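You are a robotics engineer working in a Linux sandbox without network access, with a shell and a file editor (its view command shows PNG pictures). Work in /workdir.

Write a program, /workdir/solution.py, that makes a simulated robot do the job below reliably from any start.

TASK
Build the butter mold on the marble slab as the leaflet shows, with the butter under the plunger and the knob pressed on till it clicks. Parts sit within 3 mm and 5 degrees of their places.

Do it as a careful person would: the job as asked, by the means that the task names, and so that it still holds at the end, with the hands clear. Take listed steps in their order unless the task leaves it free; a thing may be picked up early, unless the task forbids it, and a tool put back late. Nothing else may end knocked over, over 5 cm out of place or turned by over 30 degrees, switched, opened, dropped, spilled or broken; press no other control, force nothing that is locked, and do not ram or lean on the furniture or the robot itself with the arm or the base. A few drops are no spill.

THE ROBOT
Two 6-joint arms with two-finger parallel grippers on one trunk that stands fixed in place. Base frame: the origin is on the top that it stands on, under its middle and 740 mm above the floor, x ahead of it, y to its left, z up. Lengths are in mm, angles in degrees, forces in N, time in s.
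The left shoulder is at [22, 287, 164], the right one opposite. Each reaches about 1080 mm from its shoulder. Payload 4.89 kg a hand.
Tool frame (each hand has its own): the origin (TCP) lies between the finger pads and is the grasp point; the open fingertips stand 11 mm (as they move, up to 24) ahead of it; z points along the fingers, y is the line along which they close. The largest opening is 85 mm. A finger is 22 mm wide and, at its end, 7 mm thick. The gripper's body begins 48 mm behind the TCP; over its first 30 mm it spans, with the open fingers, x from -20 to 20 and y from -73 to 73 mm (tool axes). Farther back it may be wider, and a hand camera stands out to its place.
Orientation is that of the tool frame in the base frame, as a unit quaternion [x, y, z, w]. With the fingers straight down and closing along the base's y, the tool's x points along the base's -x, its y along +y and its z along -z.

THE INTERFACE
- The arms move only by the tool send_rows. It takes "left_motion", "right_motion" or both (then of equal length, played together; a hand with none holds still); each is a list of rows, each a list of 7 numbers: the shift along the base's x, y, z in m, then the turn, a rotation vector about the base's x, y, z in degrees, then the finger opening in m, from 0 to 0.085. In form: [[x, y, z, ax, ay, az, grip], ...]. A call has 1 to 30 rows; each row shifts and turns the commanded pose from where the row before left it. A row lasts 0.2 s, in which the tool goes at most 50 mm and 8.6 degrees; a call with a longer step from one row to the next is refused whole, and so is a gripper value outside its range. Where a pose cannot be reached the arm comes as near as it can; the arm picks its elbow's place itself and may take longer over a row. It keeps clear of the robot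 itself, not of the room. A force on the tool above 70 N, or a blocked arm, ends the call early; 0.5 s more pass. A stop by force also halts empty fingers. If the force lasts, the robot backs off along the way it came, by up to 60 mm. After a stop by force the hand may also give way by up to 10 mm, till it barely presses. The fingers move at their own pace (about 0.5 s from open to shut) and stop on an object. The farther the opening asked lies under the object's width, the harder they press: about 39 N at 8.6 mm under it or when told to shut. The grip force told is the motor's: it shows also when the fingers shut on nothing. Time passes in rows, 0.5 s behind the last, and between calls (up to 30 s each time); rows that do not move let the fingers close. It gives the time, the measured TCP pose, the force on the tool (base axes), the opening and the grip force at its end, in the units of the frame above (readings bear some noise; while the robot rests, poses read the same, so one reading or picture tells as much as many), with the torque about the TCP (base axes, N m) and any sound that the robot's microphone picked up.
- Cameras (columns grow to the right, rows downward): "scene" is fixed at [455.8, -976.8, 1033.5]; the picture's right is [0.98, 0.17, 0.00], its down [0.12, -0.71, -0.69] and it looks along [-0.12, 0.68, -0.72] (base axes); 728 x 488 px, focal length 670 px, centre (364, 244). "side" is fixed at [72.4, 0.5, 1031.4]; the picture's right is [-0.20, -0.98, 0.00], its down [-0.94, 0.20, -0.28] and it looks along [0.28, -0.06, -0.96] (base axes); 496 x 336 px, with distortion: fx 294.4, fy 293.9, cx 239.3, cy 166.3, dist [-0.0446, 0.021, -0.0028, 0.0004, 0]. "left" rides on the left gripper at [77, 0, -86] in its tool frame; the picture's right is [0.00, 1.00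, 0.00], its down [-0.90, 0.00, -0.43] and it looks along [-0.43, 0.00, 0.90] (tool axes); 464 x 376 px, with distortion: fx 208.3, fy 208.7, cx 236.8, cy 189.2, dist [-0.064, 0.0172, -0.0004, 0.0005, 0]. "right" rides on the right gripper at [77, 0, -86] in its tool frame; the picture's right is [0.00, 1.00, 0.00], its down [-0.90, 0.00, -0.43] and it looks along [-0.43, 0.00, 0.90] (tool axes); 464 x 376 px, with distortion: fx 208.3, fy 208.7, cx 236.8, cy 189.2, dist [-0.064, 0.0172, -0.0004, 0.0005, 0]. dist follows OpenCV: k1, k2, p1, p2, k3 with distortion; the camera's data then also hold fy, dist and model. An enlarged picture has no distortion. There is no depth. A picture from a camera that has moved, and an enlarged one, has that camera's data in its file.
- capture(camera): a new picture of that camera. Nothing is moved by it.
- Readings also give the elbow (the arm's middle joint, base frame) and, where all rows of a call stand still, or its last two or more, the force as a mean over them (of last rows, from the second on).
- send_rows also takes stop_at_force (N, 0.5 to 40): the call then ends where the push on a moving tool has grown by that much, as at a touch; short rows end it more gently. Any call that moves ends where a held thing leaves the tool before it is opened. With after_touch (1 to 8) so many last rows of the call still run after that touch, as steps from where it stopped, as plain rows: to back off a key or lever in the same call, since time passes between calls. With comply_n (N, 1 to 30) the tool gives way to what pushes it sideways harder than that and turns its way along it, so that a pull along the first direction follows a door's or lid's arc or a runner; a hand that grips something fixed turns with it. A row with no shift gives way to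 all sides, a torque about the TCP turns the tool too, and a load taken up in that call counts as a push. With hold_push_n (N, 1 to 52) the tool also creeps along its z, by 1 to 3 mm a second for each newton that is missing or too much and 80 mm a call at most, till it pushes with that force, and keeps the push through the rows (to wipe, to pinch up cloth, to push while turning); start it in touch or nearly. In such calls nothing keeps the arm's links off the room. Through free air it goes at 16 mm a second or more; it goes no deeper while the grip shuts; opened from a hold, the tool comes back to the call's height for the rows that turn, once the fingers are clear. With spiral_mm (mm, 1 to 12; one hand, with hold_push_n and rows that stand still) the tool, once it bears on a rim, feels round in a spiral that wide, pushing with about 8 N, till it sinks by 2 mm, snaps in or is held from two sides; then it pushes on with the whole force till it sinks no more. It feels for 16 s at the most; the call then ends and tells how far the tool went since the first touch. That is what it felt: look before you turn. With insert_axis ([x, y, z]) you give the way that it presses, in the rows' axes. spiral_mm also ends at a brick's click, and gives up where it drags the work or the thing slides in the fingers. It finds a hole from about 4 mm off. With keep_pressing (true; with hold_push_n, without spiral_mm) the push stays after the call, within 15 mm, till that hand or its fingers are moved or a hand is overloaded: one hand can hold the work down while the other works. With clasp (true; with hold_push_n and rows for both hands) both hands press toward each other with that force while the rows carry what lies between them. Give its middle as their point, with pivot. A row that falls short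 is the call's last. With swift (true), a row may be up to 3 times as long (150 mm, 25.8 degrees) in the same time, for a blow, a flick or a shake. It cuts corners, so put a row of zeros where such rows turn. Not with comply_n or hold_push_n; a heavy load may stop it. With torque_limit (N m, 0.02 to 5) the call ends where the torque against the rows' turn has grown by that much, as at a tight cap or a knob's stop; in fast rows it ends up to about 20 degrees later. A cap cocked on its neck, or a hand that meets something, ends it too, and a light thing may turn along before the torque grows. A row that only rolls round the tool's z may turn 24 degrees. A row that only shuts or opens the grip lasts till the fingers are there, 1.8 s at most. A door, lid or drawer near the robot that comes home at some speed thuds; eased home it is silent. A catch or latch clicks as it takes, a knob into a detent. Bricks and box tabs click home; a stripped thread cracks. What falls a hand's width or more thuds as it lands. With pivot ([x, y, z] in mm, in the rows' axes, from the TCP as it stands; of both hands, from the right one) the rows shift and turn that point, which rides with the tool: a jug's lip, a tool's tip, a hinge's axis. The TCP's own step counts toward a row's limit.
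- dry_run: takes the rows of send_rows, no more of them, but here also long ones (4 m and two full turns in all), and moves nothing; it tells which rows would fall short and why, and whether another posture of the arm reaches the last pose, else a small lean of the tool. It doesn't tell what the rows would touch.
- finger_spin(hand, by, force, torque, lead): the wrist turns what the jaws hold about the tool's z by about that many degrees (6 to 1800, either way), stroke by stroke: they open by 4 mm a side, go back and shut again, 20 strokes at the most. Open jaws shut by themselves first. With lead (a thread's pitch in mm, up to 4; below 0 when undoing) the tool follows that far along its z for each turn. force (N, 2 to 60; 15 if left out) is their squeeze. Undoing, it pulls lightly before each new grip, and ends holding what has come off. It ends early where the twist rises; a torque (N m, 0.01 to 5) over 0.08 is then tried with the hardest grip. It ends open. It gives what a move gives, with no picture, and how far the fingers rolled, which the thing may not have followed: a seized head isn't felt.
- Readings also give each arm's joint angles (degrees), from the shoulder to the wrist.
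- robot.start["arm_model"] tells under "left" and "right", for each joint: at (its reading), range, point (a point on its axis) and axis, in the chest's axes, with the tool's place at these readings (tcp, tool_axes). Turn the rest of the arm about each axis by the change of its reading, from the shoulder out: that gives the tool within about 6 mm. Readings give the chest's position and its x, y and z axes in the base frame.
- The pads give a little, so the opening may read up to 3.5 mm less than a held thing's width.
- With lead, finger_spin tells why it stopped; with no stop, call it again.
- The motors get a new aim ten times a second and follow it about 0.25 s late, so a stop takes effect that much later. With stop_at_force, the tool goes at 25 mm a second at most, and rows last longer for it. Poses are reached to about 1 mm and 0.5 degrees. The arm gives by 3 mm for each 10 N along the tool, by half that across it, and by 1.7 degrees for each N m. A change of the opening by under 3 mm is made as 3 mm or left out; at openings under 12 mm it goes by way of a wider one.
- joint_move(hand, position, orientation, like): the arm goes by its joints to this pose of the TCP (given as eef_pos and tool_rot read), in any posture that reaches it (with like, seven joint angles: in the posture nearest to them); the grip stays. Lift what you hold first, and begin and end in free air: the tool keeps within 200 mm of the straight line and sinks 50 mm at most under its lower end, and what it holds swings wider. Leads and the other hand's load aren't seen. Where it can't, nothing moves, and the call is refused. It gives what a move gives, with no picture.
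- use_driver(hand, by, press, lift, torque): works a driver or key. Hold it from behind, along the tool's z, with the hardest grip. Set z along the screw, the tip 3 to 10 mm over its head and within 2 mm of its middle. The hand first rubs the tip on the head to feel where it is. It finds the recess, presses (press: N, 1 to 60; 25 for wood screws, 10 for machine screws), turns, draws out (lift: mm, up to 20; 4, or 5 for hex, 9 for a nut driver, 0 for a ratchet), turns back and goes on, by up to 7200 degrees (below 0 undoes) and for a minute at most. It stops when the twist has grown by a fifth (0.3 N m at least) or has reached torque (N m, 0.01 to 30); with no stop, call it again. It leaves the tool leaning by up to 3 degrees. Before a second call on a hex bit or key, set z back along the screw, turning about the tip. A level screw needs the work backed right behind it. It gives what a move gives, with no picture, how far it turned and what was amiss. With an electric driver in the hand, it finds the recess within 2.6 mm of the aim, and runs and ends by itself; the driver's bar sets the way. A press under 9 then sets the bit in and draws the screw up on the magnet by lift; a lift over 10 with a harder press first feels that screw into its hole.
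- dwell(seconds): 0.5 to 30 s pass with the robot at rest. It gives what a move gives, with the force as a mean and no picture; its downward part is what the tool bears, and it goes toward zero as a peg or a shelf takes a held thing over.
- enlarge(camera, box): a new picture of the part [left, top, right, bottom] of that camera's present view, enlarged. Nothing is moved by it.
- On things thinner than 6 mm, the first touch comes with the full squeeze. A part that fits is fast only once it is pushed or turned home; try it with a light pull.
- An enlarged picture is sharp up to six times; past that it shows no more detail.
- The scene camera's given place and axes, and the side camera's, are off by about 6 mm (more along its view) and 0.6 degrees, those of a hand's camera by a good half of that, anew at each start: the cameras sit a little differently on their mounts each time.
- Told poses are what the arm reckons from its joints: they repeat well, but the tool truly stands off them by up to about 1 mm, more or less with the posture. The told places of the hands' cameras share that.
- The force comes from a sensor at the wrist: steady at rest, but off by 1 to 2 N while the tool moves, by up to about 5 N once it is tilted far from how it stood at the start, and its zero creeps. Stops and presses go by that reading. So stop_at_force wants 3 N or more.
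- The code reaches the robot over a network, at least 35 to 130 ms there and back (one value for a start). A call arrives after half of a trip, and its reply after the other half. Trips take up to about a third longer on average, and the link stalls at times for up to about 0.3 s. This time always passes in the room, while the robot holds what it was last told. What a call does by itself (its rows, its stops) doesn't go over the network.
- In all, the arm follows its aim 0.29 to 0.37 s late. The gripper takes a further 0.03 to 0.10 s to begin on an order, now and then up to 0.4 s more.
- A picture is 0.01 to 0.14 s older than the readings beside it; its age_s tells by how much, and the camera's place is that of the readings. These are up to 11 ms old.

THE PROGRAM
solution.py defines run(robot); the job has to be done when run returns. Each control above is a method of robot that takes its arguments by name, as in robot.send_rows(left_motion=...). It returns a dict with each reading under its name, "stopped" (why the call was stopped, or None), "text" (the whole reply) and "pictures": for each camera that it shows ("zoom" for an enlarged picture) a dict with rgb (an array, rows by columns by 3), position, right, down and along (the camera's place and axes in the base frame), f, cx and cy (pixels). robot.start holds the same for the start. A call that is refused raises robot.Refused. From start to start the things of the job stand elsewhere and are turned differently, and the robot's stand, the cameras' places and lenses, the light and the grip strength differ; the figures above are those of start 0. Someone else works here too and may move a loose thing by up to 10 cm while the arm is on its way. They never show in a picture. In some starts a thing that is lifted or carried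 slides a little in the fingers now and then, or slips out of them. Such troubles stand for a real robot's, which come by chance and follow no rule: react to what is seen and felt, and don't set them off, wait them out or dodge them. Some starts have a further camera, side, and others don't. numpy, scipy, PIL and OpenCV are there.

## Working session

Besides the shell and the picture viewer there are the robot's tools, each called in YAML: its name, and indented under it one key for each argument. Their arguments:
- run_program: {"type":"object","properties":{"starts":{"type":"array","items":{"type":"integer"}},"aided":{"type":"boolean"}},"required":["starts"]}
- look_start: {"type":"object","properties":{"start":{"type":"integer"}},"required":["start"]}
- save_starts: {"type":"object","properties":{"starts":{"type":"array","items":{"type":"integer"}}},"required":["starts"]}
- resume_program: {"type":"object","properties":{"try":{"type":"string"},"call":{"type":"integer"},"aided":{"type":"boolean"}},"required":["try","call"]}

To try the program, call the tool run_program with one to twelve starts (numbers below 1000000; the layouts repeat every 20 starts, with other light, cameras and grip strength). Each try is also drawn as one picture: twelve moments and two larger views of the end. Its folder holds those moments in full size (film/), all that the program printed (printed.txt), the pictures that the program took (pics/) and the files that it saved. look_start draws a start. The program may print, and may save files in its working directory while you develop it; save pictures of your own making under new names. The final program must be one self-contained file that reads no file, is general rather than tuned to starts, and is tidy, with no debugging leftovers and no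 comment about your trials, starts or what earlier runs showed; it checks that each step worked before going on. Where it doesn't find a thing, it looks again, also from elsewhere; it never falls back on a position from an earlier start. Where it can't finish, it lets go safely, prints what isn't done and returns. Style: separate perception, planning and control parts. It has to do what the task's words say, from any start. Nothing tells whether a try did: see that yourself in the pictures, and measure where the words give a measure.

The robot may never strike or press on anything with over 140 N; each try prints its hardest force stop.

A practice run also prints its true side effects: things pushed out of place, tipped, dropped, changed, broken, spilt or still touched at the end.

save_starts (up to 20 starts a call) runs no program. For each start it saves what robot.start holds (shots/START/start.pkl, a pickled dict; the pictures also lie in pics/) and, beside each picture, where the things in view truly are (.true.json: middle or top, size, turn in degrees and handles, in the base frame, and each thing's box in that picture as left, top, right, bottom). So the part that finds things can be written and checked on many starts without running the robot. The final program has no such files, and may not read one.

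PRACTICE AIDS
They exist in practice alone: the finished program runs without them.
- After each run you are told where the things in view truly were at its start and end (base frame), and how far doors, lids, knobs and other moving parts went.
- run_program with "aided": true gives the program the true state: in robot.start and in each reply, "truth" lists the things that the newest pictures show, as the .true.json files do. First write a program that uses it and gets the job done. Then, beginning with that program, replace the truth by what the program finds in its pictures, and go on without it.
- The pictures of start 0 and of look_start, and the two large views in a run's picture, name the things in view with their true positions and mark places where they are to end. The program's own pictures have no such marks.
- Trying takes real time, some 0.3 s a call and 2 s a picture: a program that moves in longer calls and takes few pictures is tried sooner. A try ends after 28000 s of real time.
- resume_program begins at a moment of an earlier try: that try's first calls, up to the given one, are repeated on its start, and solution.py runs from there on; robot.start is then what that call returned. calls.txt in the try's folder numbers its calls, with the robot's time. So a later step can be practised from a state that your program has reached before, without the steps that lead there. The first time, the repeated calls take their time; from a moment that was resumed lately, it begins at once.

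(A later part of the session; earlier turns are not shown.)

run_program:
  starts: [90,91,92,93,94,95,96,97,98,99]

```text
start 90: the program ran to its end; ended at 770 s after 341 calls; force stops 0; side effects: none; picture: runs/046_start90/film.png
truly, at the start (base frame, mm): marble slab middle [246.0, 17.0, 14.0], turned -97.0 degrees; long mold board middle [322.0, 265.0, 38.0], turned -84.0 degrees; short mold board middle [269.0, 259.0, 42.0], turned -84.0 degrees; long mold board middle [215.0, 252.0, 38.0], turned -84.0 degrees; short mold board middle [161.0, 246.0, 42.0], turned -84.0 degrees; cold butter block middle [283.0, -189.0, 23.0], turned -128.0 degrees; butter plunger middle [359.0, -357.0, 42.0], turned 172.0 degrees; mold yoke middle [96.0, -281.0, 15.0], turned 180.0 degrees; plunger knob middle [143.0, -128.0, 18.0], turned 125.0 degrees; butter mold leaflet middle [505.0, 9.0, 133.0], turned -91.0 degrees; green rack board middle [242.0, 255.0, 10.0], turned -84.0 degrees; green parts board middle [261.0, -264.0, 9.0], turned -94.0 degrees; ball of twine middle [526.0, 560.0, 35.0], turned -160.0 degrees; notebook middle [481.0, -500.0, 7.0], turned -86.0 degrees
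truly, at the end (base frame, mm): marble slab middle [246.0, 17.0, 14.0], turned -97.0 degrees; long mold board middle [214.0, 21.0, 50.0], turned -97.0 degrees; short mold board middle [252.0, 67.0, 62.0], turned -8.0 degrees; long mold board middle [278.0, 13.0, 50.0], turned -97.0 degrees; short mold board middle [240.0, -33.0, 62.0], turned -8.0 degrees; cold butter block middle [245.0, 17.0, 43.0], turned -97.0 degrees; butter plunger middle [246.0, 16.0, 92.0], turned -97.0 degrees; mold yoke middle [247.0, 17.0, 86.0], turned -97.0 degrees; plunger knob middle [246.0, 16.0, 133.0], turned 144.0 degrees; green parts board middle [261.0, -264.0, 9.0], turned -94.0 degrees; green rack board middle [241.0, 255.0, 10.0], turned -84.0 degrees; butter mold leaflet middle [505.0, 9.0, 133.0], turned -91.0 degrees
[341   770] The butter mold is built.
[341   770] END built 8

start 91: the program ran to its end; ended at 731 s after 331 calls; force stops 0; side effects: none; picture: runs/046_start91/film.png
truly, at the start (base frame, mm): marble slab middle [342.0, 41.0, 14.0], turned -87.0 degrees; long mold board middle [441.0, 314.0, 38.0], turned -87.0 degrees; short mold board middle [387.0, 312.0, 42.0], turned -87.0 degrees; long mold board middle [333.0, 309.0, 38.0], turned -87.0 degrees; short mold board middle [279.0, 306.0, 42.0], turned -87.0 degrees; cold butter block middle [430.0, -231.0, 23.0], turned -171.0 degrees; butter plunger middle [421.0, -370.0, 40.0], turned -126.0 degrees; mold yoke middle [171.0, -230.0, 6.0], turned -48.0 degrees; plunger knob middle [339.0, -118.0, 18.0], turned -71.0 degrees; butter mold leaflet middle [603.0, -27.0, 133.0], turned -91.0 degrees; ball of twine middle [626.0, 560.0, 35.0], turned -160.0 degrees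; green parts board middle [346.0, -245.0, 9.0], turned -90.0 degrees; green rack board middle [360.0, 310.0, 10.0], turned -87.0 degrees
truly, at the end (base frame, mm): marble slab middle [342.0, 41.0, 14.0], turned -87.0 degrees; long mold board middle [310.0, 39.0, 50.0], turned 93.0 degrees; short mold board middle [339.0, 91.0, 62.0], turned -177.0 degrees; long mold board middle [374.0, 42.0, 50.0], turned 93.0 degrees; short mold board middle [345.0, -9.0, 62.0], turned -177.0 degrees; cold butter block middle [342.0, 41.0, 43.0], turned -88.0 degrees; butter plunger middle [342.0, 41.0, 92.0], turned -87.0 degrees; mold yoke middle [343.0, 40.0, 86.0], turned -87.0 degrees; plunger knob middle [342.0, 41.0, 133.0], turned -81.0 degrees; green parts board middle [346.0, -245.0, 9.0], turned -90.0 degrees; green rack board middle [360.0, 310.0, 10.0], turned -87.0 degrees
[290   644] Trying again: the knob has moved.
[331   731] The butter mold is built.
[331   731] END built 8

start 92: the program ran to its end; ended at 747 s after 322 calls; force stops 0; side effects: none; picture: runs/046_start92/film.png
truly, at the start (base frame, mm): marble slab middle [264.0, 76.0, 14.0], turned -85.0 degrees; long mold board middle [389.0, 303.0, 38.0], turned -91.0 degrees; short mold board middle [335.0, 304.0, 42.0], turned -91.0 degrees; long mold board middle [281.0, 305.0, 38.0], turned -91.0 degrees; short mold board middle [227.0, 307.0, 42.0], turned -91.0 degrees; cold butter block middle [370.0, -120.0, 23.0], turned -86.0 degrees; butter plunger middle [386.0, -273.0, 42.0], turned 152.0 degrees; mold yoke middle [202.0, -262.0, 14.0], turned -159.0 degrees; plunger knob middle [247.0, -99.0, 26.0], turned 55.0 degrees; butter mold leaflet middle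 [546.0, 85.0, 133.0], turned -89.0 degrees; green rack board middle [308.0, 305.0, 10.0], turned -91.0 degrees; ball of twine middle [576.0, 610.0, 35.0], turned -160.0 degrees; green parts board middle [304.0, -179.0, 9.0], turned -86.0 degrees; notebook middle [531.0, -450.0, 7.0], turned -86.0 degrees
truly, at the end (base frame, mm): marble slab middle [264.0, 76.0, 14.0], turned -85.0 degrees; long mold board middle [232.0, 73.0, 50.0], turned 95.0 degrees; short mold board middle [260.0, 126.0, 62.0], turned -175.0 degrees; long mold board middle [296.0, 79.0, 50.0], turned 95.0 degrees; short mold board middle [269.0, 26.0, 62.0], turned 5.0 degrees; cold butter block middle [264.0, 76.0, 43.0], turned -85.0 degrees; butter plunger middle [265.0, 78.0, 92.0], turned -85.0 degrees; mold yoke middle [265.0, 77.0, 86.0], turned -85.0 degrees; plunger knob middle [265.0, 78.0, 133.0], turned 63.0 degrees; green rack board middle [310.0, 305.0, 10.0], turned -91.0 degrees; green parts board middle [304.0, -179.0, 9.0], turned -86.0 degrees; butter mold leaflet middle [546.0, 85.0, 133.0], turned -89.0 degrees
[322   747] The butter mold is built.
[322   747] END built 8

start 93: the program ran to its end; ended at 811 s after 367 calls; force stops 0; side effects: none; picture: runs/046_start93/film.png
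truly, at the start (base frame, mm): marble slab middle [257.0, 45.0, 14.0], turned -77.0 degrees; long mold board middle [359.0, 347.0, 38.0], turned -85.0 degrees; short mold board middle [305.0, 343.0, 42.0], turned -85.0 degrees; long mold board middle [251.0, 338.0, 38.0], turned -85.0 degrees; short mold board middle [197.0, 334.0, 42.0], turned -85.0 degrees; cold butter block middle [401.0, -247.0, 23.0], turned 157.0 degrees; butter plunger middle [297.0, -320.0, 40.0], turned -76.0 degrees; mold yoke middle [136.0, -188.0, 11.0], turned 146.0 degrees; plunger knob middle [304.0, -189.0, 26.0], turned 29.0 degrees; butter mold leaflet middle [540.0, 35.0, 133.0], turned -93.0 degrees; ball of twine middle [576.0, 610.0, 35.0], turned -160.0 degrees; green rack board middle [278.0, 341.0, 10.0], turned -85.0 degrees; green parts board middle [296.0, -195.0, 9.0], turned -90.0 degrees
truly, at the end (base frame, mm): marble slab middle [257.0, 45.0, 14.0], turned -77.0 degrees; long mold board middle [226.0, 38.0, 50.0], turned 103.0 degrees; short mold board middle [246.0, 94.0, 62.0], turned -167.0 degrees; long mold board middle [288.0, 52.0, 50.0], turned -77.0 degrees; short mold board middle [268.0, -4.0, 62.0], turned 13.0 degrees; cold butter block middle [257.0, 44.0, 43.0], turned -77.0 degrees; butter plunger middle [257.0, 45.0, 92.0], turned -77.0 degrees; mold yoke middle [257.0, 45.0, 86.0], turned 103.0 degrees; plunger knob middle [257.0, 45.0, 133.0], turned -62.0 degrees; green rack board middle [276.0, 340.0, 10.0], turned -85.0 degrees; green parts board middle [296.0, -195.0, 9.0], turned -90.0 degrees
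[242   510] Trying again: the plunger has slid in the fingers.
[304   672] Trying again: the right hand was stopped on its way.
[304   672] Trying again: the knob slipped out of the fingers.
[322   710] Trying again: the right hand was stopped on its way.
[322   710] Trying again: the knob slipped out of the fingers.
[367   811] The butter mold is built.
[367   811] END built 8

start 94: the program ran to its end; ended at 820 s after 359 calls; force stops 0; side effects: none; picture: runs/046_start94/film.png
truly, at the start (base frame, mm): marble slab middle [265.0, 81.0, 14.0], turned -92.0 degrees; long mold board middle [371.0, 334.0, 38.0], turned -96.0 degrees; short mold board middle [317.0, 340.0, 42.0], turned -96.0 degrees; long mold board middle [263.0, 345.0, 38.0], turned -96.0 degrees; short mold board middle [209.0, 351.0, 42.0], turned -96.0 degrees; cold butter block middle [358.0, -147.0, 23.0], turned -86.0 degrees; butter plunger middle [371.0, -259.0, 42.0], turned -127.0 degrees; mold yoke middle [152.0, -200.0, 11.0], turned -110.0 degrees; plunger knob middle [248.0, -81.0, 18.0], turned -30.0 degrees; butter mold leaflet middle [541.0, 21.0, 133.0], turned -92.0 degrees; ball of twine middle [576.0, 610.0, 35.0], turned -160.0 degrees; green rack board middle [290.0, 342.0, 10.0], turned -96.0 degrees
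truly, at the end (base frame, mm): marble slab middle [265.0, 81.0, 14.0], turned -92.0 degrees; long mold board middle [233.0, 83.0, 50.0], turned -92.0 degrees; short mold board middle [267.0, 132.0, 62.0], turned 177.0 degrees; long mold board middle [297.0, 81.0, 50.0], turned 88.0 degrees; short mold board middle [263.0, 32.0, 62.0], turned 178.0 degrees; cold butter block middle [264.0, 82.0, 43.0], turned -93.0 degrees; butter plunger middle [265.0, 83.0, 92.0], turned -93.0 degrees; mold yoke middle [265.0, 82.0, 86.0], turned -93.0 degrees; plunger knob middle [265.0, 83.0, 133.0], turned -17.0 degrees; green rack board middle [290.0, 342.0, 10.0], turned -96.0 degrees; green parts board middle [292.0, -206.0, 9.0], turned -86.0 degrees; butter mold leaflet middle [541.0, 21.0, 133.0], turned -92.0 degrees
[ 91   153] Trying again: the long board has slid in the fingers.
[359   820] The butter mold is built.
[359   820] END built 8

start 95: the program ran to its end; ended at 736 s after 335 calls; force stops 0; side effects: none; picture: runs/046_start95/film.png
truly, at the start (base frame, mm): marble slab middle [266.0, -35.0, 14.0], turned -101.0 degrees; long mold board middle [372.0, 220.0, 38.0], turned -87.0 degrees; short mold board middle [319.0, 217.0, 42.0], turned -87.0 degrees; long mold board middle [265.0, 214.0, 38.0], turned -87.0 degrees; short mold board middle [211.0, 211.0, 42.0], turned -87.0 degrees; cold butter block middle [366.0, -211.0, 23.0], turned 116.0 degrees; butter plunger middle [325.0, -372.0, 42.0], turned 179.0 degrees; mold yoke middle [189.0, -295.0, 22.0], turned 107.0 degrees; plunger knob middle [405.0, -329.0, 26.0], turned 12.0 degrees; butter mold leaflet middle [535.0, -27.0, 133.0], turned -88.0 degrees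; green parts board middle [296.0, -295.0, 9.0], turned -90.0 degrees; notebook middle [531.0, -550.0, 7.0], turned -86.0 degrees; green rack board middle [292.0, 216.0, 10.0], turned -87.0 degrees; ball of twine middle [576.0, 510.0, 35.0], turned -160.0 degrees
truly, at the end (base frame, mm): marble slab middle [266.0, -35.0, 14.0], turned -101.0 degrees; long mold board middle [234.0, -29.0, 50.0], turned -101.0 degrees; short mold board middle [276.0, 14.0, 62.0], turned -11.0 degrees; long mold board middle [297.0, -41.0, 50.0], turned -101.0 degrees; short mold board middle [257.0, -84.0, 62.0], turned -11.0 degrees; cold butter block middle [266.0, -34.0, 43.0], turned -98.0 degrees; butter plunger middle [266.0, -35.0, 92.0], turned -101.0 degrees; mold yoke middle [267.0, -34.0, 86.0], turned 79.0 degrees; plunger knob middle [266.0, -35.0, 133.0], turned 63.0 degrees; green parts board middle [296.0, -295.0, 9.0], turned -90.0 degrees; green rack board middle [291.0, 216.0, 10.0], turned -87.0 degrees; butter mold leaflet middle [535.0, -27.0, 133.0], turned -88.0 degrees
[335   736] The butter mold is built.
[335   736] END built 8

start 96: the program ran to its end; ended at 779 s after 360 calls; force stops 0; side effects: none; picture: runs/046_start96/film.png
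truly, at the start (base frame, mm): marble slab middle [259.0, 39.0, 14.0], turned -97.0 degrees; long mold board middle [368.0, 365.0, 38.0], turned -78.0 degrees; short mold board middle [315.0, 353.0, 42.0], turned -78.0 degrees; long mold board middle [263.0, 342.0, 38.0], turned -78.0 degrees; short mold board middle [210.0, 330.0, 42.0], turned -78.0 degrees; cold butter block middle [380.0, -129.0, 23.0], turned 86.0 degrees; butter plunger middle [367.0, -314.0, 42.0], turned -77.0 degrees; mold yoke middle [171.0, -243.0, 19.0], turned 167.0 degrees; plunger knob middle [270.0, -169.0, 26.0], turned -136.0 degrees; butter mold leaflet middle [541.0, 64.0, 133.0], turned -89.0 degrees; ball of twine middle [576.0, 610.0, 35.0], turned -160.0 degrees; green parts board middle [287.0, -220.0, 9.0], turned -83.0 degrees; notebook middle [531.0, -450.0, 7.0], turned -86.0 degrees; green rack board middle [289.0, 347.0, 10.0], turned -78.0 degrees
truly, at the end (base frame, mm): marble slab middle [259.0, 39.0, 14.0], turned -97.0 degrees; long mold board middle [227.0, 42.0, 50.0], turned 83.0 degrees; short mold board middle [265.0, 88.0, 62.0], turned 173.0 degrees; long mold board middle [291.0, 35.0, 50.0], turned 83.0 degrees; short mold board middle [253.0, -12.0, 62.0], turned -7.0 degrees; cold butter block middle [258.0, 38.0, 43.0], turned 82.0 degrees; butter plunger middle [259.0, 39.0, 92.0], turned -97.0 degrees; mold yoke middle [259.0, 38.0, 86.0], turned -97.0 degrees; plunger knob middle [259.0, 39.0, 133.0], turned -114.0 degrees; green rack board middle [289.0, 347.0, 10.0], turned -78.0 degrees; green parts board middle [287.0, -220.0, 9.0], turned -83.0 degrees; butter mold leaflet middle [541.0, 64.0, 133.0], turned -89.0 degrees
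[360   779] The butter mold is built.
[360   779] END built 8

start 97: the program ran to its end; ended at 832 s after 367 calls; force stops 0; side effects: none; picture: runs/046_start97/film.png
truly, at the start (base frame, mm): marble slab middle [264.0, 74.0, 14.0], turned -103.0 degrees; long mold board middle [383.0, 309.0, 38.0], turned -97.0 degrees; short mold board middle [329.0, 316.0, 42.0], turned -97.0 degrees; long mold board middle [275.0, 322.0, 38.0], turned -97.0 degrees; short mold board middle [222.0, 328.0, 42.0], turned -97.0 degrees; cold butter block middle [380.0, -183.0, 23.0], turned -12.0 degrees; butter plunger middle [336.0, -283.0, 42.0], turned 157.0 degrees; mold yoke middle [192.0, -278.0, 12.0], turned -82.0 degrees; plunger knob middle [248.0, -51.0, 18.0], turned 138.0 degrees; green rack board middle [302.0, 319.0, 10.0], turned -97.0 degrees; butter mold leaflet middle [556.0, 108.0, 133.0], turned -89.0 degrees; ball of twine middle [576.0, 610.0, 35.0], turned -160.0 degrees; green parts board middle [306.0, -215.0, 9.0], turned -84.0 degrees
truly, at the end (base frame, mm): marble slab middle [263.0, 75.0, 14.0], turned -104.0 degrees; long mold board middle [232.0, 82.0, 50.0], turned 76.0 degrees; short mold board middle [275.0, 124.0, 62.0], turned 166.0 degrees; long mold board middle [294.0, 67.0, 50.0], turned 76.0 degrees; short mold board middle [251.0, 26.0, 62.0], turned -14.0 degrees; cold butter block middle [263.0, 74.0, 43.0], turned 78.0 degrees; butter plunger middle [264.0, 76.0, 92.0], turned -104.0 degrees; mold yoke middle [263.0, 75.0, 86.0], turned 76.0 degrees; plunger knob middle [264.0, 76.0, 133.0], turned -43.0 degrees; green rack board middle [299.0, 319.0, 10.0], turned -97.0 degrees; green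 parts board middle [307.0, -215.0, 9.0], turned -84.0 degrees; butter mold leaflet middle [556.0, 108.0, 133.0], turned -89.0 degrees
[367   832] The butter mold is built.
[367   832] END built 8

start 98: the program ran to its end; ended at 927 s after 428 calls; force stops 0; side effects: none; picture: runs/046_start98/film.png
truly, at the start (base frame, mm): marble slab middle [339.0, 102.0, 14.0], turned -89.0 degrees; long mold board middle [440.0, 370.0, 38.0], turned -97.0 degrees; short mold board middle [386.0, 377.0, 42.0], turned -97.0 degrees; long mold board middle [333.0, 383.0, 38.0], turned -97.0 degrees; short mold board middle [279.0, 389.0, 42.0], turned -97.0 degrees; cold butter block middle [386.0, -93.0, 23.0], turned 35.0 degrees; butter plunger middle [443.0, -248.0, 42.0], turned 118.0 degrees; mold yoke middle [254.0, -261.0, 14.0], turned -64.0 degrees; plunger knob middle [260.0, -53.0, 26.0], turned -51.0 degrees; butter mold leaflet middle [602.0, 78.0, 133.0], turned -89.0 degrees; ball of twine middle [626.0, 660.0, 35.0], turned -160.0 degrees; green parts board middle [341.0, -156.0, 9.0], turned -94.0 degrees; green rack board middle [359.0, 380.0, 10.0], turned -97.0 degrees; notebook middle [581.0, -400.0, 7.0], turned -86.0 degrees
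truly, at the end (base frame, mm): marble slab middle [339.0, 102.0, 14.0], turned -89.0 degrees; long mold board middle [307.0, 101.0, 50.0], turned 91.0 degrees; short mold board middle [338.0, 152.0, 62.0], turned -179.0 degrees; long mold board middle [371.0, 103.0, 50.0], turned -89.0 degrees; short mold board middle [339.0, 52.0, 62.0], turned 1.0 degrees; butter plunger middle [338.0, 102.0, 92.0], turned -89.0 degrees; mold yoke middle [339.0, 102.0, 86.0], turned 91.0 degrees; plunger knob middle [338.0, 102.0, 133.0], turned -53.0 degrees; green rack board middle [358.0, 380.0, 10.0], turned -97.0 degrees; green parts board middle [341.0, -156.0, 9.0], turned -94.0 degrees
[112   210] Trying again: the long board has slid in the fingers.
[122   233] Trying again: the long board has slid in the fingers.
[188   390] Trying again: the left hand was stopped on its way.
[188   390] Trying again: the short board slipped out of the fingers.
[283   619] Trying again: the right hand was stopped on its way.
[283   619] Trying again: the plunger slipped out of the fingers.
[301   648] Trying again: the right hand was stopped on its way.
[301   648] Trying again: the plunger slipped out of the fingers.
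[351   762] Trying again: the right hand was stopped on its way.
[351   762] Trying again: the yoke slipped out of the fingers.
[428   927] The butter mold is built.
[428   927] END built 8

start 99: the program ran to its end; ended at 724 s after 343 calls; force stops 0; side effects: none; picture: runs/046_start99/film.png
truly, at the start (base frame, mm): marble slab middle [265.0, 77.0, 14.0], turned -101.0 degrees; long mold board middle [377.0, 352.0, 38.0], turned -82.0 degrees; short mold board middle [324.0, 345.0, 42.0], turned -82.0 degrees; long mold board middle [270.0, 337.0, 38.0], turned -82.0 degrees; short mold board middle [217.0, 330.0, 42.0], turned -82.0 degrees; cold butter block middle [382.0, -133.0, 23.0], turned 85.0 degrees; butter plunger middle [384.0, -287.0, 42.0], turned 24.0 degrees; mold yoke middle [165.0, -240.0, 12.0], turned -109.0 degrees; plunger knob middle [182.0, -76.0, 18.0], turned 87.0 degrees; butter mold leaflet middle [543.0, 30.0, 133.0], turned -91.0 degrees; ball of twine middle [576.0, 610.0, 35.0], turned -160.0 degrees; green rack board middle [297.0, 341.0, 10.0], turned -82.0 degrees; green parts board middle [292.0, -217.0, 9.0], turned -98.0 degrees
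truly, at the end (base frame, mm): marble slab middle [265.0, 77.0, 14.0], turned -101.0 degrees; long mold board middle [233.0, 83.0, 50.0], turned 79.0 degrees; short mold board middle [275.0, 126.0, 62.0], turned 168.0 degrees; long mold board middle [296.0, 70.0, 50.0], turned 79.0 degrees; short mold board middle [255.0, 27.0, 62.0], turned -12.0 degrees; cold butter block middle [265.0, 76.0, 43.0], turned 76.0 degrees; butter plunger middle [264.0, 78.0, 92.0], turned 79.0 degrees; mold yoke middle [265.0, 77.0, 86.0], turned 79.0 degrees; plunger knob middle [264.0, 78.0, 133.0], turned 93.0 degrees; green rack board middle [296.0, 341.0, 10.0], turned -82.0 degrees; green parts board middle [291.0, -218.0, 9.0], turned -98.0 degrees
[343   724] The butter mold is built.
[343   724] END built 8
```

```bash
cd /workdir; grep -h "level butter\|DRAG" runs/046_start*/log.txt | cut -c1-110; grep -n "butter" runs/046_start98/log.txt | cut -c1-170; grep -h "heard\|push" runs/046_start98/log.txt | cut -c1-200
```

```text
[236   486]   level butter [ 0.25  0.25  0.   -0.    0.   -0.07] 
[219   475]   level butter [ 0.25 -0.63 -0.    0.   -0.   -0.42] 
[216   486]   level butter [ 0.14 -1.75 -0.    0.    0.    0.35] 
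[225   506] DRAG butter [263.68  75.31  43.  ] 1 [-1.73 -0.28  0.  ]
[229   515]   level butter [-0.24 -0.88 -0.    0.    0.    0.47] 
[222   462]   level butter [ 0.25  0.5   0.   -0.   -0.    0.18] 
[245   538]   level butter [ 1.63  0.6   0.   -0.   -0.   -0.84] 
[254   559] DRAG butter [263.85  82.59  43.  ] 1 [ 0.53 -1.66 -0.  ]
[258   568]   level butter [ 0.62 -0.13  0.   -0.   -0.   -0.8 ] 
[220   461]   level butter [-1.27  0.3   0.   -0.   -0.    3.43] 
[229   482] DRAG butter [266.14 -35.14  43.  ] 1 [-0.53 -1.19 -0.  ]
[233   492]   level butter [-1.02  0.32  0.   -0.   -0.    3.21] 
[233   493]   level butter [-0.89 -1.74  0.   -0.   -0.   -0.5 ] 
[242   513] DRAG butter [259.07  39.8   43.  ] 1 [-1.62  1.09 -0.  ]
[246   522]   level butter [-0.64 -1.24  0.   -0.   -0.   -0.51] 
[255   542] DRAG butter [259.11  39.41  43.  ] 1 [-1.16  0.78 -0.  ]
[259   552]   level butter [-0.63 -0.49  0.   -0.   -0.   -0.54] 
[248   550]   level butter [ 0.38 -0.12  0.   -0.    0.    0.11] 
[268   584]   level butter [-0.12  0.13  0.   -0.    0.   -1.14] 
[229   470]   level butter [-1.29 -1.08  0.   -0.    0.   -2.  ] 
[238   489] DRAG butter [266.28  77.3   43.  ] 1 [-0.81  1.47 -0.  ]
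[242   500]   level butter [-0.53 -0.99  0.   -0.    0.   -1.54] 
13:[ 43    64]   fit butter 0.96 [385.8 -92.9  21. ] [34.8 -1.8 -0.9] # 13 0.4s spot
120:[242   524]   fit butter 0.98 [385.1 -93.7  23.9] [35.   0.2  0.1] # 58 0.6s locate
121:[242   524] plan_pick ('right', 'butter', array([385., -94.,  47.]), 'lean', 0, 'open', 68, '', 'handovers', 0, 'seat lean', 0) 0.3s
123:[246   535]   fit butter 0.96 [385.1 -93.5  23.9] [35.   0.1  0.1] # 59 0.1s confirm_unmoved
127:[254   557]   measure butter 0.83 off [ -0.18  -1.21 106.85   0.65   0.29   0.11] # 61 0.9s 
129:[257   561]   measure butter 0.87 off [ 0.06  1.09 56.76  1.02 -0.02  0.27] # 62 0.9s 
133:[263   570]   measure butter 0.93 off [-0.07  0.63  0.   -0.    0.   -1.22] # 63 0.7s 
134:[268   584]   level butter [-0.12  0.13  0.   -0.    0.   -1.14] 
222:[428   927] The butter mold is built.
[282   614]       >> send_rows stopped in row 18 (right hand): the held thing left the tool; the commanded pose is now the measured one ['heard: thud']
[350   758]       >> send_rows stopped in row 8 (right hand): the held thing left the tool; the commanded pose is now the measured one ['heard: thud']
[425   919]       >> send_rows None ['heard: snap']
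[425   920]   push left 18 {} [338.8 100.1 185.8] F [-0.4  0.8  0.5] 
```

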